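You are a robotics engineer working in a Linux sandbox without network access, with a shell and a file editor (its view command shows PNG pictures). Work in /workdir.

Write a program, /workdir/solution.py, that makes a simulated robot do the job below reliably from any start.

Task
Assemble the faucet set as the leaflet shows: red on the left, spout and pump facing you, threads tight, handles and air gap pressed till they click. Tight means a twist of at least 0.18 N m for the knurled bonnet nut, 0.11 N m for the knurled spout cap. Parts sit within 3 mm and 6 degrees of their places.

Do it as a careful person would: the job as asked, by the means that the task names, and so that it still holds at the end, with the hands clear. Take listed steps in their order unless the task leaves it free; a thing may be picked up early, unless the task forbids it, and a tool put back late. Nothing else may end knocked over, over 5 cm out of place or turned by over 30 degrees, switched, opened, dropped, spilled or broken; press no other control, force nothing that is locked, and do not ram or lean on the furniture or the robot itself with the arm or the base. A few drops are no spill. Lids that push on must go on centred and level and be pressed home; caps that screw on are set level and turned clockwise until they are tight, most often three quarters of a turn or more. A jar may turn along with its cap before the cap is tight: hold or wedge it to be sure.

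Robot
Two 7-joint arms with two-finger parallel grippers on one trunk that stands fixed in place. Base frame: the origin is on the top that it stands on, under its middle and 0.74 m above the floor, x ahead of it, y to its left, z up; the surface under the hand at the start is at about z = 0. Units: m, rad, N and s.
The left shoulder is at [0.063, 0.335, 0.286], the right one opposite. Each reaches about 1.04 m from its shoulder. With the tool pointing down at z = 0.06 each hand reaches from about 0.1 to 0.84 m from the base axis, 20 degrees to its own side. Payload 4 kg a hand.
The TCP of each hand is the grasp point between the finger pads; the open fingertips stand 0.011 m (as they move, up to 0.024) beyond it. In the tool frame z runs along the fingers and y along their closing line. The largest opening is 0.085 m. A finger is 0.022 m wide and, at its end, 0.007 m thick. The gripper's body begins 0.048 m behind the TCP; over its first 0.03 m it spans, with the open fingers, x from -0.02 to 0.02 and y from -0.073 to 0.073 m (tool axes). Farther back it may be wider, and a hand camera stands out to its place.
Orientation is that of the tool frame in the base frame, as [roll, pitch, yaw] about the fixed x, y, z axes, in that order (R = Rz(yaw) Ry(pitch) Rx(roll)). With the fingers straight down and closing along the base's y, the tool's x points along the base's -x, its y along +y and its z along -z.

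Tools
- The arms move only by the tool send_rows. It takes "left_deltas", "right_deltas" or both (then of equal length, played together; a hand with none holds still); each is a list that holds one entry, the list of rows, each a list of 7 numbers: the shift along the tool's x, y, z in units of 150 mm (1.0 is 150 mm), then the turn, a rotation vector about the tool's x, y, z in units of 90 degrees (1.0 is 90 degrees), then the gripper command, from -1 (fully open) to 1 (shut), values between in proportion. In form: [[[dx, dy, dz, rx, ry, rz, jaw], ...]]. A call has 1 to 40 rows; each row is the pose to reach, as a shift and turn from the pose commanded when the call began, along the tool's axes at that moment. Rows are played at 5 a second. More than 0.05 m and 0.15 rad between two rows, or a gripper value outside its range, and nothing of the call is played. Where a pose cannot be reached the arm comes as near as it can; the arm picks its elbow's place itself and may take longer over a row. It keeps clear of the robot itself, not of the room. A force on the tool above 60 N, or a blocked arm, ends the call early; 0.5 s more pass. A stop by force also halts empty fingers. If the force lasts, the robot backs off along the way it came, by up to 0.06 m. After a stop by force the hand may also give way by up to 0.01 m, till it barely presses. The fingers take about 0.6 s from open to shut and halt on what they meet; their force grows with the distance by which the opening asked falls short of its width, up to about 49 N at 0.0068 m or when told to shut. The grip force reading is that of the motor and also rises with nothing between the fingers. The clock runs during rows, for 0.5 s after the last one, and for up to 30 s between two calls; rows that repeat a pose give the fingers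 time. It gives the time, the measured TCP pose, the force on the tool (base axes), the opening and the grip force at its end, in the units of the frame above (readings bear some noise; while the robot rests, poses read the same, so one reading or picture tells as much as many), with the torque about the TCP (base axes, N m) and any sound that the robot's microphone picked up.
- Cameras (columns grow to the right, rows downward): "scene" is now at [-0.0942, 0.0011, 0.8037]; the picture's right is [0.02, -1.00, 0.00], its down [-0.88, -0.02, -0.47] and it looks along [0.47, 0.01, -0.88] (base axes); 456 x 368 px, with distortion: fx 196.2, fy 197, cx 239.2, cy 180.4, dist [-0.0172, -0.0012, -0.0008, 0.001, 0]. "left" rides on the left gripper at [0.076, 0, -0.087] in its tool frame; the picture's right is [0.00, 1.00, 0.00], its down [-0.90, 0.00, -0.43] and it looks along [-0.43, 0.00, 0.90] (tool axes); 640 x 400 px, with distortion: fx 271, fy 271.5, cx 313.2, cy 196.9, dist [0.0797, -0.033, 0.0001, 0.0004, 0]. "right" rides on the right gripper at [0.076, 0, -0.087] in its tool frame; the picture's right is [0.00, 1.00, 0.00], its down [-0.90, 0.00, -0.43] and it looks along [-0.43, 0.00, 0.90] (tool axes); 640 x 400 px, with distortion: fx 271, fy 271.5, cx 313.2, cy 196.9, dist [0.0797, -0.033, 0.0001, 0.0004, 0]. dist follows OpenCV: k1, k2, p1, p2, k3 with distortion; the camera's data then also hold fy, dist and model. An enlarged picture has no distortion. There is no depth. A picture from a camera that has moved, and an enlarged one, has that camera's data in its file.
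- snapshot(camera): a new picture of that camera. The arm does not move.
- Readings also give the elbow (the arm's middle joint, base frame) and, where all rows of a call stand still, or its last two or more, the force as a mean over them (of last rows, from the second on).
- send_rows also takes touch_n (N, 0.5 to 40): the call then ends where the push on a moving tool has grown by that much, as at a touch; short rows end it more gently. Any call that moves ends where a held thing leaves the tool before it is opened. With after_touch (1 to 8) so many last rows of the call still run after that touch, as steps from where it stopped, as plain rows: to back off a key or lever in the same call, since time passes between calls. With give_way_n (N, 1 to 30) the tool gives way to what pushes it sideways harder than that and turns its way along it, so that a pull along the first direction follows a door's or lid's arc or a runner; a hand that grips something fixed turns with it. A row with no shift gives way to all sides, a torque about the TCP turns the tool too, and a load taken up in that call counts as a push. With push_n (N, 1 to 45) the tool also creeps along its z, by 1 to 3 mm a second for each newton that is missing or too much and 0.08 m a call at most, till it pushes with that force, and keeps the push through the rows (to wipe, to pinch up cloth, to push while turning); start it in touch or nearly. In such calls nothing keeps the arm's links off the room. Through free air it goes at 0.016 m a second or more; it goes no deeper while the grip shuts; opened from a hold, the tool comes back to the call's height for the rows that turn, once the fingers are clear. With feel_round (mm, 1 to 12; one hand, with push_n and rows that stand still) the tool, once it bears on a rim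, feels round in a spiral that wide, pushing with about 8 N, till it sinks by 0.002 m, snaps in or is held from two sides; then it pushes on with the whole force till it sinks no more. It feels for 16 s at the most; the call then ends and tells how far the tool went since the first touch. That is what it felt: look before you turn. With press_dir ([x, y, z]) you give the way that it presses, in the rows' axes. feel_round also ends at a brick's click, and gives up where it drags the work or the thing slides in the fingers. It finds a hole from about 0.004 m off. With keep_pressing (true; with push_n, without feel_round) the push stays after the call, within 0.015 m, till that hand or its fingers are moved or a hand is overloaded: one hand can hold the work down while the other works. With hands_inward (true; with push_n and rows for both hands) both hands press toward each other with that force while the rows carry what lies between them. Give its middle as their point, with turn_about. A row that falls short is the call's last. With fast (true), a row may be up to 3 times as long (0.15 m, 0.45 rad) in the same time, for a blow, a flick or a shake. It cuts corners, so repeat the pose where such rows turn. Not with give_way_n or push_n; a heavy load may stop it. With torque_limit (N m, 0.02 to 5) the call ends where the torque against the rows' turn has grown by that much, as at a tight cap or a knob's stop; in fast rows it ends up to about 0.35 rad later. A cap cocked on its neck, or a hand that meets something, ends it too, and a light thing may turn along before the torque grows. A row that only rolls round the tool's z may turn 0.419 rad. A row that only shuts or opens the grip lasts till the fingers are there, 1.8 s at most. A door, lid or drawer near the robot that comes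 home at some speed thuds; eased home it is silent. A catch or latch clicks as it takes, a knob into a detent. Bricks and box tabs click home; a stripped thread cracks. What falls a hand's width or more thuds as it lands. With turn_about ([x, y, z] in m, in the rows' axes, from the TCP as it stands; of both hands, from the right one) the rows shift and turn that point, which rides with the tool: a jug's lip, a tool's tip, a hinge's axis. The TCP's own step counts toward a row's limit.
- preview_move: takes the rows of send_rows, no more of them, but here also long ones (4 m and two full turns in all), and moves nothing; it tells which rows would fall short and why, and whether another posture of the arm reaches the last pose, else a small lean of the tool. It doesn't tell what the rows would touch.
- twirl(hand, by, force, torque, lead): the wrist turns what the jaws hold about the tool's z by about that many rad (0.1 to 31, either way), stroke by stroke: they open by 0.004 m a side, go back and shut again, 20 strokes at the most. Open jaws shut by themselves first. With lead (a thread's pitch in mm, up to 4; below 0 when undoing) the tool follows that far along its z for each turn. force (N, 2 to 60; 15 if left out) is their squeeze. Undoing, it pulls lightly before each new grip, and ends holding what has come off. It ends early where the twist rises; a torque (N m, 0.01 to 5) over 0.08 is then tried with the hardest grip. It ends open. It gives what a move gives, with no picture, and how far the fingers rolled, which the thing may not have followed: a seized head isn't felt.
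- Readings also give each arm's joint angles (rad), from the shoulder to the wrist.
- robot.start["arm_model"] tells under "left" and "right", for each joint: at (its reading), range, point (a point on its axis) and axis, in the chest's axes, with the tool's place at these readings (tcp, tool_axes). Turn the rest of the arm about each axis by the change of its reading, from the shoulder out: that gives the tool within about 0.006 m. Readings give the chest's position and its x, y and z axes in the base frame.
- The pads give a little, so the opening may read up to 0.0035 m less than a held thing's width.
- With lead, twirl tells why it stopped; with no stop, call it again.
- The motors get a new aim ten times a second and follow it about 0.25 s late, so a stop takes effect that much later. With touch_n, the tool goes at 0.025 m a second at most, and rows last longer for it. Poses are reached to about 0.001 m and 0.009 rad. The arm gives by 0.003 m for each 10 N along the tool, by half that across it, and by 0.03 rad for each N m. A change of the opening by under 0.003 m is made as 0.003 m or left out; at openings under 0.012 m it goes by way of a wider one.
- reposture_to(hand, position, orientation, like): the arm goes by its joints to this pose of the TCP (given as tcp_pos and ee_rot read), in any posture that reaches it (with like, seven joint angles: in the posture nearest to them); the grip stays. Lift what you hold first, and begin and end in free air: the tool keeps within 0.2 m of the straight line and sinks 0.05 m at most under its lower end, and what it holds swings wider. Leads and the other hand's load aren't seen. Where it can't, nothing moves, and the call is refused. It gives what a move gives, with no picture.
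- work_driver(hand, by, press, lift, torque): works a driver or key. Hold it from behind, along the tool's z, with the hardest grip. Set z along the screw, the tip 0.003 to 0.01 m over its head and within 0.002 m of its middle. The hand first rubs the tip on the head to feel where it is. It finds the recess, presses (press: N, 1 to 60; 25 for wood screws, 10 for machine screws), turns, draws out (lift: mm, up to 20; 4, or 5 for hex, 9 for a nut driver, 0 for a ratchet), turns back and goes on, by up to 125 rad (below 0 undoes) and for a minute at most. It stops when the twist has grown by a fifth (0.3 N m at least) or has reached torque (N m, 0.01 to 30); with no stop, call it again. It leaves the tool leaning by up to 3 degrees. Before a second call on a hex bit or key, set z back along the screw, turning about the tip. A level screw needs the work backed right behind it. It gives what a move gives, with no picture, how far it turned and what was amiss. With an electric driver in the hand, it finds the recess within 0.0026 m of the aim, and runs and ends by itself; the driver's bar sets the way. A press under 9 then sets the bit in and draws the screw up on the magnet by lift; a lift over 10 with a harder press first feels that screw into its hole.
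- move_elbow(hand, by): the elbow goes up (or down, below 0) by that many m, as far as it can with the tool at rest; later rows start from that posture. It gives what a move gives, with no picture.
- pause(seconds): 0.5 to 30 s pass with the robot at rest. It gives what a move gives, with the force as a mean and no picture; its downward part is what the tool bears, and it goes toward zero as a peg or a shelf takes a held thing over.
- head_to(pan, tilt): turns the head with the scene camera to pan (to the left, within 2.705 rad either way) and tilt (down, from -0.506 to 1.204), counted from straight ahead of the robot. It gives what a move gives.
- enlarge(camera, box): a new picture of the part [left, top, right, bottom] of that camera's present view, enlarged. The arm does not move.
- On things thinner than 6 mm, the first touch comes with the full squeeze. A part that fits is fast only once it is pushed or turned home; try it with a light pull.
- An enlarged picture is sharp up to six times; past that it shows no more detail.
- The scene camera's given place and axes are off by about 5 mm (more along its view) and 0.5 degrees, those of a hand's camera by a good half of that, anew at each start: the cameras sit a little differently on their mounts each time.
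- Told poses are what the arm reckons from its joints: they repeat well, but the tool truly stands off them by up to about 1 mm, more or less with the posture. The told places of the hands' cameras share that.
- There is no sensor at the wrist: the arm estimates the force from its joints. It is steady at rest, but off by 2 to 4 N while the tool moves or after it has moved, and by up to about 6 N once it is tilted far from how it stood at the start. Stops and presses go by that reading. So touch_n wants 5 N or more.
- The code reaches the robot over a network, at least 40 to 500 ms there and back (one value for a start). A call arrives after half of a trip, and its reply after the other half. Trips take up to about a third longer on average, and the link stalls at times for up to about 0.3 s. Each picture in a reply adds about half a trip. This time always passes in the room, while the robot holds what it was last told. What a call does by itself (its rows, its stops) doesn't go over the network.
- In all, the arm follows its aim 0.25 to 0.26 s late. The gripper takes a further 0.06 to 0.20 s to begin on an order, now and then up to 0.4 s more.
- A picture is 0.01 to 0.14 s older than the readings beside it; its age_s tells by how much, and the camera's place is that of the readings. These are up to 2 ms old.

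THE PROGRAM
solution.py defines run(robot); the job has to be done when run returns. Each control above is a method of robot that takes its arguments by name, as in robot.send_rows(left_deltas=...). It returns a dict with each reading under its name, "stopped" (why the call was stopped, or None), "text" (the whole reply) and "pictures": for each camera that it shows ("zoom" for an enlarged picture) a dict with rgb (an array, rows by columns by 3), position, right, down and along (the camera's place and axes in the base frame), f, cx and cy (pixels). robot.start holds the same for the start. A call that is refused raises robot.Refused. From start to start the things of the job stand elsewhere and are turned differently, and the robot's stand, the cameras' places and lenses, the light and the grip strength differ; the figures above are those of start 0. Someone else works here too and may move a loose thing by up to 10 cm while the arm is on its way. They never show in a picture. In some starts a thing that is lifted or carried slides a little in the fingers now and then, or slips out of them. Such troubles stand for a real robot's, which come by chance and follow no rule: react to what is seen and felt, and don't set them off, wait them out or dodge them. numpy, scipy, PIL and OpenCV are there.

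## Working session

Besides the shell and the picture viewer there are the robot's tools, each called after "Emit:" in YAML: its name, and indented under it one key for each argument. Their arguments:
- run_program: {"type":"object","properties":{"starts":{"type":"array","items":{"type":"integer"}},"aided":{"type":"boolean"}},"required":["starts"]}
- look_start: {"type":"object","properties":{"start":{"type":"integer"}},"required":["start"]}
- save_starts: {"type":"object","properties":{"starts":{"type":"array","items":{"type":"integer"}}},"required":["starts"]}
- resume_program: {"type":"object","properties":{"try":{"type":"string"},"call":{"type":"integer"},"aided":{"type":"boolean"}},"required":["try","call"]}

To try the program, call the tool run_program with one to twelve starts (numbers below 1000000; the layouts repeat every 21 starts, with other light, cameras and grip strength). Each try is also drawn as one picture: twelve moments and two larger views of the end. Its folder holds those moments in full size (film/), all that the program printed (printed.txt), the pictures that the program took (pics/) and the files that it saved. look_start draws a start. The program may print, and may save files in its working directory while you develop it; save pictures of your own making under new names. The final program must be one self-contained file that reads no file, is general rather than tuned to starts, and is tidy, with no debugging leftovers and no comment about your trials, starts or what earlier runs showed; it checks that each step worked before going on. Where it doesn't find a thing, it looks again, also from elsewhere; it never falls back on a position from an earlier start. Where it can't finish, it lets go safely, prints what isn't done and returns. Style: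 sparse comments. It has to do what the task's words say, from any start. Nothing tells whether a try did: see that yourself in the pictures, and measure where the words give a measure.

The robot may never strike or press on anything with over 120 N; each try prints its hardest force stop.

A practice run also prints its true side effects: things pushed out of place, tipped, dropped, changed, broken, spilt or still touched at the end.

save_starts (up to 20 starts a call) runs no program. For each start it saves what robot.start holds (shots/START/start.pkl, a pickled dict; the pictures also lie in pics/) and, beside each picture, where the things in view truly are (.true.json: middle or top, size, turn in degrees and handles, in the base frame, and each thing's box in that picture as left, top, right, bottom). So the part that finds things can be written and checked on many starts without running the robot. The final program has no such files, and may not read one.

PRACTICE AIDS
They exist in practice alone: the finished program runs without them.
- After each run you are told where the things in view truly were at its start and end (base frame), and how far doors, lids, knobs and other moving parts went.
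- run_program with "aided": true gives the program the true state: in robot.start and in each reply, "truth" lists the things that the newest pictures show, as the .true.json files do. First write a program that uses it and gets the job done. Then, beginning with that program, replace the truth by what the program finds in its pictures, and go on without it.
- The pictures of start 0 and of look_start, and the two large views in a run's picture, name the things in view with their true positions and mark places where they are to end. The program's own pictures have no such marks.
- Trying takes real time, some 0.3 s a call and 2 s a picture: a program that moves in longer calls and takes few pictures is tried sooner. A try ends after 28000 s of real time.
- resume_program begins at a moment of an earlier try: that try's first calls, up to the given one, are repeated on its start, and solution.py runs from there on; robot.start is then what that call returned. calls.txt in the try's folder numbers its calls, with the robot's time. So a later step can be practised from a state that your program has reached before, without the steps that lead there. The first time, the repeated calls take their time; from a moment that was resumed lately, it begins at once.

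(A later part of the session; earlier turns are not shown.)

```bash
cd /workdir; cat src/50_bench.py
```

```text
# ---------------------------------------------------------------- the bench and plans on it

CELL, CORNER, CELLS = 0.002, np.array([-0.2, -1.0]), (600, 1000)
ROOF = 0.064                # the deck's underside
LEVELS = (0, 0.084, 0.104)  # the tops of bench, deck and deck plate
TAKE_RISE, PUT_RISE = 0.14, 0.06
TAKE_GAPS = (0.007, 0.0035)


def cells(points):
    at = np.clip(((points[..., :2] - CORNER) / CELL).astype(int), 0, np.array(CELLS) - 1)
    return at[..., 0], at[..., 1]


def disc(radius):
    return cv2.getStructuringElement(cv2.MORPH_ELLIPSE, (2 * round(radius / CELL) + 1,) * 2)


class Relief:
    """The height of everything on the bench, also widened by several margins."""
    MARGINS = (0, 0.002, 0.004, 0.008, 0.014, 0.024)
    PRICES = (np.inf, 16, 6, 2.5, 0.8, 0.25, 0)

    def __init__(self, ground, points):
        self.ground, self.points = ground, points
        self.layers = self.widened(points)
        self.top = self.layers[0]

    def widened(self, points):
        top = self.ground.copy()
        np.maximum.at(top, cells(points), points[:, 2].astype(np.float32))
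        return [cv2.dilate(top, disc(margin)) for margin in self.MARGINS]

    def floors(self):
        """The layers of what is lower than the deck."""
        return self.widened(self.points[self.points[:, 2] < ROOF - 0.0005])

    def sunk(self, points, margin):
        return (self.layers[self.MARGINS.index(margin)][cells(points)] - points[..., 2]).max(initial=-1)

    def touching(self, points):
        return (self.layers[1][cells(points)] > points[..., 2]).sum()

    def price(self, points, tucked=False):
        """The price of the least margin round the points; tucked ones may be under the deck."""
        at, z = cells(points), points[..., 2] - 0.001
        for i, margin in enumerate(self.MARGINS):
            clear = self.layers[i][at] < z
            if tucked:
                clear |= (self.floors[i][at] < z) & (z < ROOF - 0.003 - margin)
            if not clear.all():
                return self.PRICES[i]
        return 0


@dataclasses.dataclass
class Stance:
    """A tool pose to work at, with the poses and posture to come from."""
    cost: float = np.inf
    tool: np.ndarray = None
    entry: np.ndarray = None
    hover: np.ndarray = None
    posture: np.ndarray = None
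    opening: float = OPEN


@dataclasses.dataclass
class Move:
    """A way to take a part and slide it free; with a width of 0, to push it with shut fingers."""
    cost: float = np.inf
    arm: Arm = None
    width: float = 0.0
    take: Stance = None
    slide: np.ndarray = None
    seats: bool = False


def cheapest(options):
    return min(options, key=lambda option: option.cost, default=Stance())


class Bench:
    def __init__(self, arms):
        self.arms, self.parts, self.pose = arms, catalogue(), None
        self.valve, self.deck, self.jig = valve_shape(), deck_shape(), jig_shape()
        self.misses = []    # arms with tool poses at which something went wrong
        axes = [c + CELL * (np.arange(n) + 0.5) for c, n in zip(CORNER, CELLS)]
        self.grid = np.stack(np.meshgrid(*axes, 0, indexing='ij'), -1)[:, :, 0].astype(np.float32)
        self.bare, self.cluttered = np.zeros((2, *CELLS), bool)
        feet = [np.zeros(3)] + [arm.links.shoulder for arm in arms]
        away = np.min([np.linalg.norm(self.grid[..., :2] - foot[:2], axis=2) for foot in feet], axis=0)
        self.body, self.shaded = Relief((away < 0.048) * np.float32(0.36), -EZ[None]), away < 0.1

    def place(self, part):
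        return self.pose @ shift(0, *np.array(part.place) * MM) @ turn(EZ, part.facing)

    def seated(self, part, rise=0.0):
        """The part's pose, put straight over its place but turned as it is."""
        return pose(self.place(part)[:3, 3] + EZ * rise) @ turn(EZ, yaw_of(part.pose))

    def things(self, *without):
        fixed = [(shape, self.pose) for shape in (self.valve, self.deck, self.jig) if self.pose is not None]
        return fixed + [(p.shape, p.pose) for p in self.parts if p not in without and p.pose is not None]

    def covers(self, points, margin=0.0):
        """Whether the points are over the bench."""
        return (np.abs(apply(inv(self.pose), points)[..., :2]) < np.array([0.44, 0.64]) - margin).all(-1)

    def under(self, points):
        """Which of the points are under the deck, or nearly."""
        return (np.abs(apply(inv(self.pose), points)) < (0.066, 0.226, ROOF)).all(-1)

    def levels(self, point):
        """The heights on which a part at this point may lie."""
        x, y = np.abs(apply(inv(self.pose), point)[:2])
        return LEVELS[:1 + (x < 0.063 and y < 0.223) + (x < 0.031 and y < 0.133)]

    def level(self, part):
        return min(self.levels(part.middle), key=lambda level: abs(level - part.points()[:, 2].min()))

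    def locate(self, part, T):
        if not part.order:
            x = inv(T)[:3, :3] @ (EX if abs(T[2, 2]) > 0.95 else np.cross(EZ, T[:3, 2]))
            T = T @ turn(EZ, np.arctan2(x[1], x[0]))
        part.pose, footprint = T, np.zeros(CELLS, np.uint8)
        footprint[cells(part.points())] = 1
        self.cluttered &= cv2.dilate(footprint, disc(0.012)) == 0

    def amid_clutter(self, points):
        """Whether the points lie on an unknown thing that is much bigger than they are."""
        labels, at = ndimage.label(self.cluttered)[0], cells(points)
        counts = np.bincount(labels[at], minlength=2)
        label = counts[1:].argmax() + 1
        return counts[label] > 0.5 * len(points) and (labels == label).sum() > 4 * len(set(zip(*at)))

    def note(self, view):
        """Marks where the view shows bare bench, and where something that is no known thing."""
        at, _, inside = view.pixels(self.grid)
        known = np.minimum(view.robot, view.depths(self.things()))
        k = 2 * int(0.004 * view.f / view.eye[2, 3]) + 1
        inside &= (cv2.erode(known, np.ones((k, k), np.uint8))[at] > 8) & self.covers(self.grid)
        wood = view.colours[WOOD][at] > 0.4
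        steep = np.linalg.norm(self.grid[..., :2] - view.eye[:2, 3], axis=2) < 0.5 * view.eye[2, 3]
        self.cluttered[inside] = (~wood & (steep | ~self.bare))[inside]
        self.bare[inside] = ~self.cluttered[inside]

    def clutter(self):
        """Heights for unknown things: those that hide the far edge are tall, and a wide one is the leaning leaflet."""
        if self.pose is None:
            return np.zeros(CELLS, np.float32)
        mask = cv2.morphologyEx((self.cluttered & ~self.shaded).astype(np.uint8), cv2.MORPH_OPEN, disc(0.006))
        mask = ndimage.binary_fill_holes(mask).astype(np.uint8)
        _, labels, stats, _ = cv2.connectedComponentsWithStats(mask)
        wide = (stats[labels, cv2.CC_STAT_WIDTH] * CELL > 0.25) & (mask > 0)
        run = np.zeros(CELLS, np.float32)
        for i in np.flatnonzero(wide.any(1)):
            run[i] = wide[i] * (CELL + ndimage.maximum_filter1d(run[i - 1], 2 * (i % 2) + 1))
        tall = np.isin(labels, labels[(mask > 0) & ~self.covers(self.grid + EX * 0.02)])
        return np.select([wide, tall], [np.minimum(0.02 + 2.3 * run, 0.29), 0.29], mask * 0.08).astype(np.float32)

    def relief(self, without=None, columns=True):
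        points = [apply(T, shape.skin[:, :3]) for shape, T in self.things(without)]
        return Relief(np.maximum(self.body.top * columns, self.clutter()), np.vstack(points + [-EZ]))

    def room(self, relief, height):
        """How good each cell is to work at: far from all that is higher than height, and in easy reach."""
        taken = (relief.top > height) | ~self.covers(self.grid, 0.03)
        room = np.minimum(cv2.distanceTransform((~taken).astype(np.uint8), cv2.DIST_L2, 5) * CELL, 0.13)
        reach = np.array([np.linalg.norm(self.grid[..., :2] - arm.links.shoulder[:2], axis=2) for arm in self.arms])
        room -= 0.2 * np.maximum(0.22 - self.grid[..., 0], 0)
        return room - 0.3 * np.maximum(np.abs(reach - 0.47) - 0.14, 0).min(0) - 0.02 * reach.max(0)

    def entry(self, T, opening):
        """The pose from which the last of the way to T runs along the fingers, and whether it leads under the deck."""
        fingers = finger_shape(opening).hull(0.01)
        if T[2, 3] > ROOF + 0.02 or not self.under(apply(T, fingers)).any():
            return T @ shift(z=-0.035), False
        ways = [T @ shift(z=-depth) for depth in (0.035, 0.055, 0.075, 0.1)]
        return next((way for way in ways if not self.under(apply(way, fingers)).any()), ways[-1]), True

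    def missed(self, arm, T):
        return sum(other is arm and near(T, miss, 0.03, 0.45) for other, miss in self.misses)

    def stance(self, arm, relief, T, width, rise, gaps=(0.0035,)):
        """What it costs the arm to come down from rise above T and work there."""
        if T[2, 2] > 0.05:
            return Stance()
        options, (entry, tucked) = [], self.entry(T, min(width + 2 * gaps[0], OPEN) if width else 0)
        for room in gaps:
            hand = hand_points(opening := min(width + 2 * room, OPEN) if width else 0)
            price = relief.price(apply(T, hand), tucked)
            if price < np.inf:
                price = max(price, relief.price(apply((T + entry) / 2, hand), tucked), relief.price(apply(entry, hand)))
            options.append((price + 300 * (gaps[0] - room), opening))
        price, opening = min(options)
        q, strain = arm.links.inverse(T) if price < np.inf else (None, 0)
        if q is None:
            return Stance()
        forearm = np.linspace(*arm.links.forward(q)[1][1:], 8)[:, None] + circle(1, 1) * 0.035 - EZ * 0.05
        if relief.sunk(forearm, 0.024) > 0:
            return Stance()
        price += 0.6 * (np.pi - lean_of(T)) ** 2 + 20 * max(np.linalg.norm(T[:3, 3] - arm.links.shoulder) - 0.68, 0)
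        price += 4 * self.missed(arm, T)
        inward = unit((arm.links.shoulder - T[:3, 3]) * [1, 1, 0])
        for nearer in (0, 0.04):
            hover = at_height(pose(inward * nearer) @ entry, T[2, 3] + rise)
            above, more = arm.links.inverse(hover, q, 1.0)
            if above is not None and np.abs(above - q).max() < 1.0:
                return Stance(price + (strain + more) / 2 + 50 * nearer, T, entry, hover, above, opening)
        return Stance()

    def slides(self, part, relief):
        """The shifts, shortest first, after which the part can be lifted clear of the deck."""
        points, under = part.points(0.005), self.under
        if not under(points).any() or points[:, 2].min() > 0.015:
            return [np.zeros(3)]
        found = []
        for way in circle(1, 0.39):
            steps = np.outer(np.arange(0.01, 0.16, 0.005), way)
            paths = points + steps[:, None] + EZ * 0.004
            blocked = under(paths).any(1)
            if not blocked[-1]:
                count = np.argmin(blocked) + 2
                path = paths[:count][~under(paths[:count])]
                inward = np.diff(under(paths[:count]).sum(1)).max(initial=0) > 3
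                if not inward and relief.sunk(path, 0.002) < 0:
                    found.append(steps[:count][-1])
        return sorted(found, key=np.linalg.norm)

    def take(self, arm, relief, part, T, grip, slides=(np.zeros(3),)):
        best = cheapest(self.stance(arm, relief, T @ S @ grip.tool, grip.width, TAKE_RISE, TAKE_GAPS) for S in part.twins)
        for slide in slides if best.cost < np.inf else ():
            if relief.price(apply(pose(slide) @ best.tool, hand_points(grip.width))) < np.inf:
                return Move(grip.cost + best.cost, arm, grip.width, best, slide)
        return Move()

    def seatings(self, part, relief):
        """The poses in which the part may go on, each with the price of turning it afterwards."""
        place = self.place(part)
        found = [(0, place @ S) for S in part.twins]
        jutting = part.shape.hull()[np.linalg.norm(part.shape.hull()[:, :2], axis=1) > 0.03]
        for way in (1, -1) if part.order == 1 else ():
            yaws = itertools.takewhile(lambda yaw: relief.sunk(apply(place @ turn(EZ, yaw), jutting), 0.008) < 0,
                                       way * np.arange(15, 166, 15) * DEG)
            found += [(2 + abs(yaw), place @ turn(EZ, yaw)) for yaw in list(yaws)[1::2]]
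        return found + [(price + 1, shift(z=part.sinks * MM) @ T) for price, T in found if part.sinks]

    def layings(self, part, relief, held=None):
        """Poses in which the part may be let go on the bench, each with the price of going on from it."""
        found, merit = [], self.room(relief, 0)
        seaters = self.puts(part, relief, [grip for grip in part.grips if grip.seats], self.seatings(part, relief),
                            part.entry * MM + PUT_RISE)
        ways = [part.resting(rest) for rest in part.rests] + ([] if held is None else [downward() @ held])
        for _ in range(4):
            spot = self.grid[np.unravel_index(merit.argmax(), CELLS)].astype(float)
            merit[np.linalg.norm(self.grid - spot, axis=2) < 0.15] = -1
            for (i, T), yaw in itertools.product(enumerate(ways), np.arange(0, 2 * np.pi, np.pi / 4)):
                goal = part.shape.standing(pose(spot) @ turn(EZ, yaw) @ T)
                price = relief.price(apply(goal, part.shape.hull(0.008)) + EZ * 0.003)
                if price < 1:
                    onward = self.best_move(part, goal, relief, seaters).cost if i < len(part.rests) else np.inf
                    price += min(onward, 20 + 3 * lean_of(T) + 10 * (i == len(part.rests)))
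                    twins = part.twins[::1 if part.order else 2] if 0.3 < lean_of(T) < 2.8 else [pose()]
                    found += [(price + 800 * rise, shift(z=rise) @ goal @ S) for S in twins
                              for rise in ([0] if held is None else [0, 0.004, 0.012, 0.03])]
        return found

    def put(self, arm, relief, tool, width, goals, rise):
        best = Stance()
        for price, goal in sorted(goals, key=lambda option: option[0]):
            if price < best.cost:
                stance = self.stance(arm, relief, goal @ tool, width, rise)
                best = cheapest([best, dataclasses.replace(stance, cost=stance.cost + price)])
        return best

    def puts(self, part, relief, grips, goals, rise):
        """The arms and grips that get the part to one of the goals, the cheapest first."""
        found = [(self.put(arm, relief, grip.tool, grip.width, goals, rise).cost, arm, grip)
                 for arm, grip in itertools.product(self.arms, grips)]
        return sorted((option for option in found if option[0] < np.inf), key=lambda option: option[0] + option[2].cost)

    def best_move(self, part, T, relief, puts, slides=(np.zeros(3),)):
        best = Move()
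        for price, arm, grip in puts:
            if price + grip.cost < best.cost:
                move = self.take(arm, relief, part, T, grip, slides)
                best = cheapest([best, dataclasses.replace(move, cost=move.cost + price)])
        return best

    def pushers(self, part, way, aside):
        """Poses of the shut hand behind the part, or in one of its holes, for a push that way."""
        points, middle = part.points(0.004), part.middle * [1, 1, 0] + aside * np.cross(EZ, way)
        across = (points - middle) @ np.cross(EZ, way)
        ahead = ((points - middle) @ way)[np.abs(across) < 0.006]
        if not len(ahead) or aside and np.ptp(across) < 0.06:
            return
        behind = ahead.min()
        leans = [pose()] + [turn(axis, lean * DEG) for axis in circle(1, 1) for lean in (15, 30, 45)]
        for side, lean in itertools.product(range(4), leans):
            T = lean @ downward(np.arctan2(way[1], way[0]) + side * np.pi / 2) @ shift(z=-tip_reach(0))
            T = shift(z=-apply(T, hand_points(0))[:, 2].min()) @ T
            for back, up in itertools.product((0.017, 0.026), (0.003, 0.007)):
                yield pose(middle + way * (behind - back) + EZ * up) @ T, back - 0.011
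            for hook in part.hooks if lean_of(lean) == 0 and lean_of(part.pose) < 0.1 else ():
                yield pose(apply(part.pose, hook) * [1, 1, 0] + EZ * 0.014) @ T, 0

    def nudges(self, part, relief, aside):
        """Pushes with shut fingers, so far aside of its middle, priced by the room that they leave the part."""
        everything, room, points = self.relief(), self.room(relief, 0.03), part.points(0.004) + EZ * 0.002

        def gain(step):
            return room[cells(points + step)].mean() - room[cells(points)].mean()

        for way in circle(1, 0.39):
            steps = list(itertools.takewhile(lambda step: relief.touching(points + step) <= relief.touching(points),
                                             np.outer(np.arange(0.015, 0.24, 0.01), way)))
            tried = sum(np.linalg.norm(part.middle - at) < 0.015 and way @ other > 0.7 for at, other in part.pushes)
            push, drag = (max(some, key=gain, default=0 * way) for some in (steps[:7], steps))
            for (T, run_up), arm in itertools.product(self.pushers(part, way, aside) if gain(drag) > 0.004 else (), self.arms):
                take = self.stance(arm, everything if run_up else relief, T, 0, TAKE_RISE)
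                for step in np.outer((1, 0.75, 0.5), push if run_up else drag) if take.cost < np.inf else ():
                    stroke = step + way * run_up
                    price = relief.price(apply(T, hand_points(0)) + np.linspace(0 * way, stroke, 10)[:, None])
                    if price < np.inf and gain(step) > 0.003 and arm.links.inverse(pose(stroke) @ T)[0] is not None:
                        yield Move(take.cost + price + 6 * tried - 150 * gain(step), arm, 0, take, stroke)

    def plan(self, part, seat=True):
        """The best way to take the part to its place or, failing that, to a better one on the bench."""
        relief = self.relief(part)
        slides = self.slides(part, relief)
        grips = [grip for grip in part.grips
                 if any(self.take(arm, relief, part, part.pose, grip, slides).cost < np.inf for arm in self.arms)]
        puts = self.puts(part, relief, [grip for grip in grips if grip.seats and seat], self.seatings(part, relief),
                         part.entry * MM + PUT_RISE)
        best = dataclasses.replace(self.best_move(part, part.pose, relief, puts, slides), seats=True)
        if grips and best.cost > 12:
            puts = self.puts(part, relief, grips, self.layings(part, relief), PUT_RISE)
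            move = self.best_move(part, part.pose, relief, puts, slides)
            best = move if move.cost + 6 < best.cost else best
        if best.cost < np.inf and best.take.cost < 15:
            return best
        pushes = (cheapest(self.nudges(part, relief, aside * MM)) for aside in (0, 12, -12, 24, -24))
        return next((move for move in pushes if move.cost < np.inf), best)

    def neighbour(self, part):
        """The loose part that lies nearest to this one, if it is near enough to be in the way."""
        tree = cKDTree(part.points(0.006))
        gaps = {p: tree.query(p.points(0.006))[0].min() for p in self.parts
                if p is not part and p.pose is not None and not p.fitted}
        return min((p for p in gaps if gaps[p] < 0.07), key=gaps.get, default=None)

    def follow(self, move, part, before):
        """The move, adapted to where the part is now seen; None if it no longer suits."""
        tool = move.take.tool
        T = min((part.pose @ S @ inv(before) @ tool for S in part.twins), key=lambda T: gap(T, tool)[1])
        take = self.stance(move.arm, self.relief(part), T, move.width, TAKE_RISE, TAKE_GAPS)
        if near(T, tool, 0.02, 0.3) and take.cost < move.take.cost + (20 if near(T, tool, 0.003, 0.1) else 4):
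            return dataclasses.replace(move, take=take)
        return None
```

```bash
cd /workdir; cat src/60_worker.py
```

```text
# ---------------------------------------------------------------- moving and looking

class Worker:
    """Moves the hands over the bench and keeps its picture of the bench up to date."""

    def __init__(self, robot):
        self.cell = Cell(robot)
        self.arms = self.cell.arms
        self.bench = Bench(self.arms)
        self.active = None
        self.posts = []     # the survey's stations: arm, tool pose, posture, and views with the points that they show

    def lifted(self, arm, arcs):
        """The arcs, lifted over whatever stands in their way; first those that keep low and off the robot's columns."""
        relief, options = self.bench.relief(arm.load, columns=False), []
        hand = np.vstack([hand_points(arm.width), hand_points(arm.opening)])
        load = apply(arm.held, arm.load.shape.hull()) if arm.load else np.zeros((0, 3))
        for arc in arcs:
            lifts = [max(relief.sunk(apply(T, np.vstack([hand, load])), 0.024) + 0.02, 0) for T in arc]
            route = [shift(z=lift) @ T for lift, T in zip(ndimage.maximum_filter1d(lifts, 3), arc)]
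            brushes = sum(self.bench.body.sunk(apply(T, hand), 0.024) > 0 for T in route)
            strikes = sum(self.bench.body.sunk(apply(T, load), 0.008) > 0 for T in route)
            options.append((max(*lifts, 0.15) + 0.03 * brushes + strikes, route))
        return [route for _, route in sorted(options, key=lambda option: option[0])]

    def routes(self, arm, T, q):
        """Ways to T along arcs of the joints."""
        half = (arm.joints + q) / 2
        middle = arm.links.forward(half)[0]
        vias = [arm.links.inverse(pose((0.42, y, 0.33), R), half, 1.0)[0] for y in (middle[1, 3] / 2, 0.25 * arm.side)
                for R in (middle[:3, :3], downward(yaw_of(middle))[:3, :3])]
        arcs = [[arm.links.forward(a + (b - a) * t)[0] for a, b in zip(postures, postures[1:])
                 for t in np.linspace(0, 1, int(np.abs(b - a).max() / 0.08) + 2)]
                for postures in [(arm.joints, q)] + [(arm.joints, via, q) for via in vias if via is not None]]
        return [route + [T] for route in self.lifted(arm, [[arm.aim, *arc[1:-1], T] for arc in arcs])]

    def escapes(self, arm):
        """Short ways out of a corner, towards open space."""
        way = (0.42, 0.2 * arm.side, 0.42) - arm.aim[:3, 3]
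        out = unit((arm.aim[:3, 3] - arm.links.shoulder) * [1, 1, 0])
        steps = [way * (0.45, 0.45, 0.8), 0.1 * out + 0.03 * EZ, 0.1 * EX + 0.03 * EZ, 0.1 * unit(way * [1, 1, 0]), 0.08 * EZ]
        return self.lifted(arm, [[pose(step * t) @ arm.aim for t in np.linspace(0, 1, 6)] for step in steps])

    def travel(self, arm, T, q, opening=OPEN):
        def move(*poses, step=0.045):
            arrived = arm.line(*poses, step=step)
            if self.cell.reading['stopped']:
                raise Trouble('the arm met something on its way')
            return arrived

        if self.active not in (None, arm):
            self.park(self.active)
        self.active = arm
        move(*self.lifted(arm, [[arm.aim]])[0], step=0.03)
        if not arm.load:
            arm.opening = opening
        for _ in range(4):
            route = next(filter(arm.reaches, self.routes(arm, T, q)), None)
            if route and move(*route):
                break
            move(*next(filter(arm.reaches, self.escapes(arm)), [arm.aim]))
        else:
            if not (arm.jump(at_height(T, max(T[2, 3], 0.4)), q) and move(T)):
                self.bench.misses.append((arm, T))
                raise Trouble('the arm did not get there')
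        if np.abs(arm.joints - q).max() > 0.8:
            arm.jump(T, q)

    def park(self, arm):
        T = shift(0.2, 0.62 * arm.side, 0.42) @ downward(0.6 * arm.side)
        self.active = arm
        self.travel(arm, T, arm.links.inverse(T, arm.joints)[0])
        self.active = None

    def look(self, arm, points, *ignored):
        """A view of the points, knowing what hides them: the robot, its load and other things."""
        picture = self.cell.photograph(arm.name, arm.pose @ arm.camera, points)
        view = View(picture, arm.pose @ arm.camera, self.cell.wood[arm.name])
        if arm.load:
            arm.load.pose = arm.pose @ arm.held
        view.robot = view.depths([(finger_shape(arm.width), arm.pose), (limb_shape(600), pose()),
                                  *self.arms[0].limbs, *self.arms[1].limbs])
        things, k = view.depths(self.bench.things(*ignored)), 2 * int(0.003 * view.f / view.project(points)[1].mean()) + 1
        view.front = np.min([view.robot, things, cv2.erode(things, np.ones((k, k), np.uint8)) + 0.01], axis=0)
        return view

    def overlook(self, point, height, arms=None, yaws=range(-180, 180, 30), slant=pose()):
        """Brings a camera to a new place over the point, looking down past the fingers; gives its arm."""
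        relief, options = self.bench.relief(), []
        for arm, yaw, lean, more in itertools.product(arms or self.arms, yaws, (0, 10, 20, 30), (0, 0.08)):
            inward = unit((arm.links.shoulder - point) * [1, 1, 0])
            T = (pose(point) @ slant @ turn(np.cross(EZ, inward), lean * DEG) @ shift(z=height + more)
                 @ downward(yaw * DEG, -13 * DEG) @ pose(-arm.camera[:3, 3]))
            q, strain = arm.links.inverse(T, arm.joints)
            hand, other = apply(T, hand_points(OPEN)), arm.links.shoulder[:2] * [1, -1]
            if q is not None and relief.sunk(hand, 0.024) < -0.02 and np.linalg.norm(hand[:, :2] - other, axis=1).min() > 0.09:
                cost = strain + lean / 10 + 60 * more + 0.1 * np.abs(q - arm.joints).sum() + (arm is not self.active)
                options.append((cost + 9 * (near(T, arm.pose, 0.06, 1.0) + self.bench.missed(arm, T)), arm, T, q))
        if not options:
            raise Trouble('no camera gets there')
        _, arm, T, q = min(options, key=lambda option: option[0])
        self.travel(arm, T, q)
        return arm

    def find_deck(self):
        """Finds the deck roughly, with the head's camera."""
        bench, whole = self.bench, Shape(2)
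        whole.skin = np.vstack([bench.deck.skin, bench.valve.skin[::4]])
        for pan in (0.0, 0.45, -0.45):
            self.cell.call('head_to', pan=pan, tilt=1.05)
            eye = eye_of(self.cell.call('snapshot', camera='scene')['pictures']['scene'])
            middle = eye[:3, 3] - eye[:3, 2] * eye[2, 3] / eye[2, 2]
            picture = self.cell.photograph('scene', eye, box_around(middle, (0.21, 0.42, 0)))
            view = View(picture, eye_of(picture), self.cell.wood['scene'])
            for _, T in Plan(view, middle, (0.25, 0.4)).search(whole, pose(), np.arange(-45, 46, 3) * DEG, 2):
                T = fit(view, [(bench.valve, T), (bench.deck, T)], spreads(6, 6, 2, 0.1, 0.1, 2), T) @ T
                colour, share = colouring(view, bench.valve, T)
                if agreement(view, [(bench.valve, T)]) * colour > 0.3 and share > 0.9:
                    bench.pose = shift(*T[:2, 3]) @ turn(EZ, yaw_of(T))
                    return
        raise Trouble('the deck is not to be seen')

    def find_mount(self, arm):
        """Finds how the camera sits on the hand, from the edges of the open pads."""
        for x in (-0.15, -0.12, 0.1):
            self.overlook(apply(self.bench.pose, (x, 0.3 * arm.side, 0)), 0.42, [arm])
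            view = self.look(arm, apply(arm.pose, box_around((0, 0, 0), (0.012, OPEN / 2 + 0.015, 0.02))))
            view.front, tool, pads = view.depths([]), arm.pose, pad_shape(arm.width)
            frame, spread = pose(tool[:3, 3], view.eye[:3, :3]), spreads(2, 2, 3, 0.25, 0.25, 0.25)
            starts = [pose(depth * MM * view.eye[:3, 2]) @ tool for depth in (0, -4, 4)]
            seen = [fit(view, [(pads, T)], spread, frame, rounds=(1, 0.4, 0.15, 0, 0)) @ T for T in starts]
            scores = [agreement(view, [(pads, T)], 0) for T in seen]
            if max(scores) > 0.6:
                arm.camera = inv(seen[np.argmax(scores)]) @ view.eye
                return
        raise Trouble('the hand camera does not show its fingers')

    def sight_deck(self, arm):
        """The deck's x, y and yaw, as the arm's camera sees them from opposite sides."""
        bench = self.bench
        for yaw in (0, 180):
            self.overlook(apply(bench.pose, (0, 0, 0.1)), 0.3, [arm], range(yaw - 45, yaw + 46, 15))
            view = self.look(arm, apply(bench.pose, box_around((0, 0, 0.11), (0.05, 0.21, 0.03))))
            view.front = view.robot
            T = bench.pose
            for far, angle in ((5, 2.5), (2, 1), (0.7, 0.3)):
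                T = fit(view, [(bench.valve, T), (bench.deck, T)], spreads(far, far, 0.3, 0.05, 0.05, angle), T) @ T
            if agreement(view, [(bench.valve, T), (bench.deck, T)]) > 0.5:
                yield *T[:2, 3], yaw_of(T)

    def guesses(self, view, parts, fallen=False):
        """Poses of the parts in the view, each with its merit."""
        bench, plan, found = self.bench, Plan(view, *view.footprint()), []
        levels = LEVELS if fallen and view.pixels(apply(bench.pose, bench.deck.hull(0.02)))[2].any() else LEVELS[:1]
        lies = [(part, level, shift(z=level) @ part.resting(rest)) for part in parts
                for rest in part.rests[:None if fallen else part.usual] for level in levels]
        for part, level, T in lies + [(part, 0, T) for part in parts for T in part.stands]:
            for score, guess in plan.search(part.shape, T, part.yaws(T), 3):
                points = apply(guess, part.shape.hull())
                if level not in bench.levels(points.mean(0)):
                    continue
                seen = match(view, part.shape, [(guess, spreads(3, 3, 0.5, 0.3, 0.3, 4))], rounds=(1, 0))
                if seen.plausible(0.42) and seen.share > 0.15:
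                    refuted = any(np.linalg.norm(seen.pose[:3, 3] - place) < 0.025 for place in part.refuted)
                    doubt = 0.2 * (refuted or bench.amid_clutter(points)) + 0.1 * (level > 0)
                    found.append((seen.likeness * (score * seen.colour * seen.share) ** 0.3 - doubt, part, seen.pose, view))
        return found

    def identify(self, guesses, least=0.36):
        """Gives each part the best pose that no other explains better."""
        for merit, part, T, view in sorted(guesses, key=lambda guess: -guess[0]):
            if part.pose is None and merit > least:
                points, others = apply(T, part.shape.hull(0.006)), [p for p in self.bench.parts if p.pose is not None]
                covered = view.depths([(p.shape, p.pose) for p in others if not p.fitted])[view.pixels(points)[0]] < 8
                if covered.mean() < 0.6 and all((cKDTree(p.points(0.006)).query(points)[0] < 0.008).mean() < 0.25
                                                for p in others):
                    self.bench.locate(part, T)

    def survey(self):
        bench, decks, self.posts = self.bench, [], []
        self.find_deck()
        for arm in self.arms:
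            self.find_mount(arm)
            decks += self.sight_deck(arm)
            if decks:
                x, y, yaw = np.mean(decks, axis=0)
                bench.pose = shift(x, y) @ turn(EZ, yaw)
            for y in (0.15 * arm.side, 0.43 * arm.side):
                self.overlook(apply(bench.pose, (0.02, y, 0)), 0.47, [arm], [90 * arm.side + d for d in (0, -10, 10)])
                boxes = [apply(bench.pose, box_around((x, y, 0), (0.25, 0.17, 0))) for x in (-0.1, 0.16)]
                self.posts.append((arm, arm.aim, arm.joints, [(self.look(arm, box), box) for box in boxes]))
        if not decks:
            raise Trouble('the valve body is not where it seemed to be')
        views = [view for *_, sights in self.posts for view, _ in sights]
        self.identify([guess for view in views for guess in self.guesses(view, bench.parts)])
        for view in views:
            bench.note(view)
            parts = view.depths([(p.shape, p.pose) for p in bench.parts if p.pose is not None])
            view.tones[cv2.erode(parts, np.ones((7, 7), np.uint8)) < 8] = 9
            view.colours = None

    def revisits(self, parts, around):
        """Guesses from the survey's stations, the nearest first; fallen parts count only where something has changed."""
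        for arm, T, q, sights in sorted(self.posts, key=lambda post: abs(post[3][0][1][:, 1].mean() - around[1])):
            self.travel(arm, T, q)
            found = []
            for earlier, box in sights:
                view = self.look(arm, box)
                found += self.guesses(view, parts)
                view.keep_new(earlier)
                found += self.guesses(view, parts, True)
            yield found

    def scans(self, parts, around):
        """Guesses from all over the bench and in under the deck, the likeliest places first."""
        bench = self.bench
        looks = [((x, y, 0), 0.44, 0, 0.18) for x in (-0.22, 0.04, 0.28) for y in (-0.45, -0.15, 0.15, 0.45)]
        looks += [((0.04 * side, y, 0), 0.34, 42 * side, 0.12) for side in (-1, 1) for y in (-0.11, 0.11)]
        looks = [(apply(bench.pose, point), *rest) for point, *rest in looks]
        looks.sort(key=lambda look: bench.bare[cells(box_around(look[0], (0.08, 0.1, 0)))].mean() + abs(look[2])
                   if around is None else np.linalg.norm(look[0] - around))
        for point, height, slant, half in looks:
            with contextlib.suppress(Trouble):
                arm = self.overlook(point, height, slant=turn(bench.pose[:3, 1], slant * DEG))
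                view = self.look(arm, box_around(point, (half, half, 0)))
                yield self.guesses(view, parts, True)
                bench.note(view)

    def seek(self, part):
        """Looks for the part, however it lies; a doubtful find counts only after a whole round."""
        part.lose()
        parts = [p for p in self.bench.parts if p.pose is None and (p is part or p.last is None)]
        for search in [self.revisits] * (part.last is not None) + [self.scans]:
            found = []
            for guesses in search(parts, part.last):
                found += guesses
                self.identify(found, 0.62)
                if part.pose is not None:
                    return
            self.identify(found)
            if part.pose is not None:
                return
        raise Trouble(f'the {part.name} is nowhere to be seen')

    def tumbles(self, view, part):
        """Fits of the part in each way that it can lie, where the view shows its middle."""
        eye, middle, level = view.eye[:3, 3], part.middle, self.bench.level(part)
        if part.order == 1:
            rolled = part.settled(part.pose @ turn(EZ, np.pi), level)
            yield match(view, part.shape, [(rolled, spreads(4, 4, 0.3, 0.3, 0.3, 10))])
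        for rest in part.rests:
            T = shift(z=level) @ part.resting(rest)
            over = eye + (middle - eye) * (eye - apply(T, part.shape.hull().mean(0)))[2] / (eye - middle)[2]
            yaws = part.yaws(T)
            for yaw in yaws[::len(yaws) // 14 + 1]:
                yield match(view, part.shape, [(shift(*over[:2]) @ turn(EZ, yaw) @ T, spreads(4, 4, 0.3, 0.3, 0.3, 10))])

    def confirm(self, arm, part):
        """Looks closely at the part where it was last seen; tells whether it is there."""
        bench, close = self.bench, spreads(3, 3, 0.3, 0.3, 0.3, 3)
        view = self.look(arm, box_around(part.points(0.01), 0.02 if part.handled else 0.008), part)
        flat = part.settled(part.pose, bench.level(part))
        trials = [(flat, close)] * int(near(flat, part.pose, 0.008, 10 * DEG))
        trials += [(part.pose, close), (part.pose, spreads(4, 4, 2, 5, 5, 5))]
        seen = match(view, part.shape, trials + [(part.pose, spreads(8, 8, 5, 12, 12, 12))] * part.handled)
        if part.order == 2 and seen.edge < 0.75:
            # A long plate also fits fairly well when it is off along its length.
            slid = [part.settled(seen.pose, bench.level(part)) @ shift(x * MM) for x in (0, 15, -15, 30, -30, 45, -45)]
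            seen = match(view, part.shape, [(seen.pose, close)] + [(T, spreads(5, 5, 0.3, 0.3, 0.3, 3)) for T in slid])
        if part.handled:
            other = match(view, part.shape, [(max(self.tumbles(view, part), key=lambda seen: seen.weight).pose, close)])
            seen = other if other.weight > seen.weight + 0.2 and other.plausible() else seen
        for twin in [p for p in bench.parts if p.plain and part.plain and p is not part and not p.fitted]:
            other = match(view, twin.shape, [(at_height(seen.pose, 0), spreads(5, 5, 0.5, 0.3, 0.3, 3))])
            if other.plausible(max(seen.edge + 0.1, 0.6)):
                bench.locate(twin, other.pose)
                return False
        if there := seen.plausible(0.5) and seen.weight > (4.2 if part.plain else 2.5) * np.sqrt(seen.share):
            bench.locate(part, seen.pose)
            flat = part.settled(part.pose, level := bench.level(part))
            if part.points()[:, 2].min() < level - 0.001 and near(flat, part.pose, 0.004, 4 * DEG):
                bench.locate(part, flat)
        return there

    def spot(self, arm, part):
        """Looks at the part and its surroundings, and for it if it has gone; tells whether it is in view."""
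        if not self.confirm(arm, part):
            part.lose(refute=True)
            self.seek(part)
            return False
        self.bench.note(self.look(arm, box_around(part.points(0.02), (0.11, 0.11, 0)), part))
        return True

    def sight_leaning(self, part):
        """The part's pose if it stands in its socket and the two lean in their hole, else None."""
        place, socket = self.bench.place(part), part.socket
        mouth, both = at_height(place, LEVELS[1])[:3, 3], part.shape.joined(socket.shape, (socket.place[1] - part.place[1]) * MM)
        view = self.look(self.overlook(mouth, 0.27), box_around(mouth + EZ * 0.035, (0.07, 0.07, 0.035)), part, socket)
        leans = [pose()] + [about(mouth, turn(axis, 28 * DEG)) @ shift(z=0.015) for axis in circle(1, 0.7)]
        starts = [lean @ place @ turn(EZ, yaw * DEG) for lean in leans for yaw in range(0, 360, 30)]
        seen = max((match(view, both, [(T, spreads(5, 5, 5, 8, 8, 10))]) for T in starts), key=lambda seen: seen.weight)
        seen = match(view, part.shape, [(seen.pose, spreads(2, 2, 2, 3, 3, 3))]) if seen.weight > 4 else seen
        return seen.pose if seen.plausible(0.55) and seen.weight > 4 else None

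    def sight_load(self, arm):
        """Measures how the part sits in the fingers."""
        part = arm.load
        points = apply(arm.held, part.shape.hull(0.008))
        view, tool = self.look(arm, apply(arm.pose, box_around(points[np.abs(points[:, 0]) < 0.08], 0.008)), part), arm.pose
        frame, spread = tool @ shift(z=0.008), spreads(1.5, 0.5, 2, 0.5, 3, 0.5)
        fresh = arm.shown is None
        before = arm.held if fresh else arm.shown
        trials = [(tool @ before, spreads(1.5, 0.7, 1.5, 0.4, 1, 0.7) if fresh else spread / 30), (tool @ before, spread)]
        trials += [(frame @ turn(EY, tilt * DEG) @ inv(frame) @ tool @ before, 2.5 * spread) for tilt in (0, 15, -15, 35, -35)]
        seen = match(view, part.shape, trials, frame, 0.08)
        if seen.share < 0.15:
            return
        changed = fresh or seen.trial > 0
        if seen.trial > 1:
            seen = match(view, part.shape, [(seen.pose, spread)], frame)
            changed = seen.weight > 3
        if seen.edge < 0.4 or seen.colour < 0.1:
            raise Trouble('it cannot be made out in the fingers')
        if changed:
            # The camera judges distance poorly, so a change along its line of sight counts for less.
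            arm.shown, grasp = inv(tool) @ seen.pose, EZ * 0.008
            ray, moved = unit(grasp - arm.camera[:3, 3]), (apply(arm.shown @ inv(before), grasp) - grasp) / MM
            doubt = np.diag([1.5, 0.3, 0.5] if fresh else [2, 1, 2]) + np.outer(*[np.cross(ray, np.cross(moved, ray))] * 2)
            noise = 0.04 * np.eye(3) + (3 if fresh else 1) * np.outer(ray, ray)
            unheeded = noise @ np.linalg.solve(doubt + noise, moved) * MM
            arm.held = pose((arm.held - before)[:3, 3] - unheeded) @ arm.shown
        part.pose = tool @ arm.held

    def sight_place(self, arm, part, error=pose(), doubt=1.5):
        """By how much the part's place, as the camera sees it from here, is off its reckoned pose."""
        bench = self.bench
        centre = bench.place(part)[:3, 3] + EZ * part.entry * MM / 2
        view = self.look(arm, box_around(centre, (0.035, 0.035, 0.015 + part.entry * MM / 2)))
        firm = [p for p in bench.parts if p.fitted and p is not part and p.order not in (1, 2)]
        view.front = np.minimum(view.robot, view.depths([(p.shape, p.pose) for p in bench.parts
                                                         if p not in firm and p.pose is not None]))
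        things = [(bench.valve, bench.pose), (bench.deck, bench.pose)] + [(p.shape, p.pose) for p in firm]
        found = fit(view, [(shape, error @ T) for shape, T in things],
                    spreads(doubt, doubt, 0.2, 0.02, 0.02, 0.1), pose(centre)) @ error
        return found if agreement(view, [(shape, found @ T) for shape, T in things]) > 0.4 else error
```

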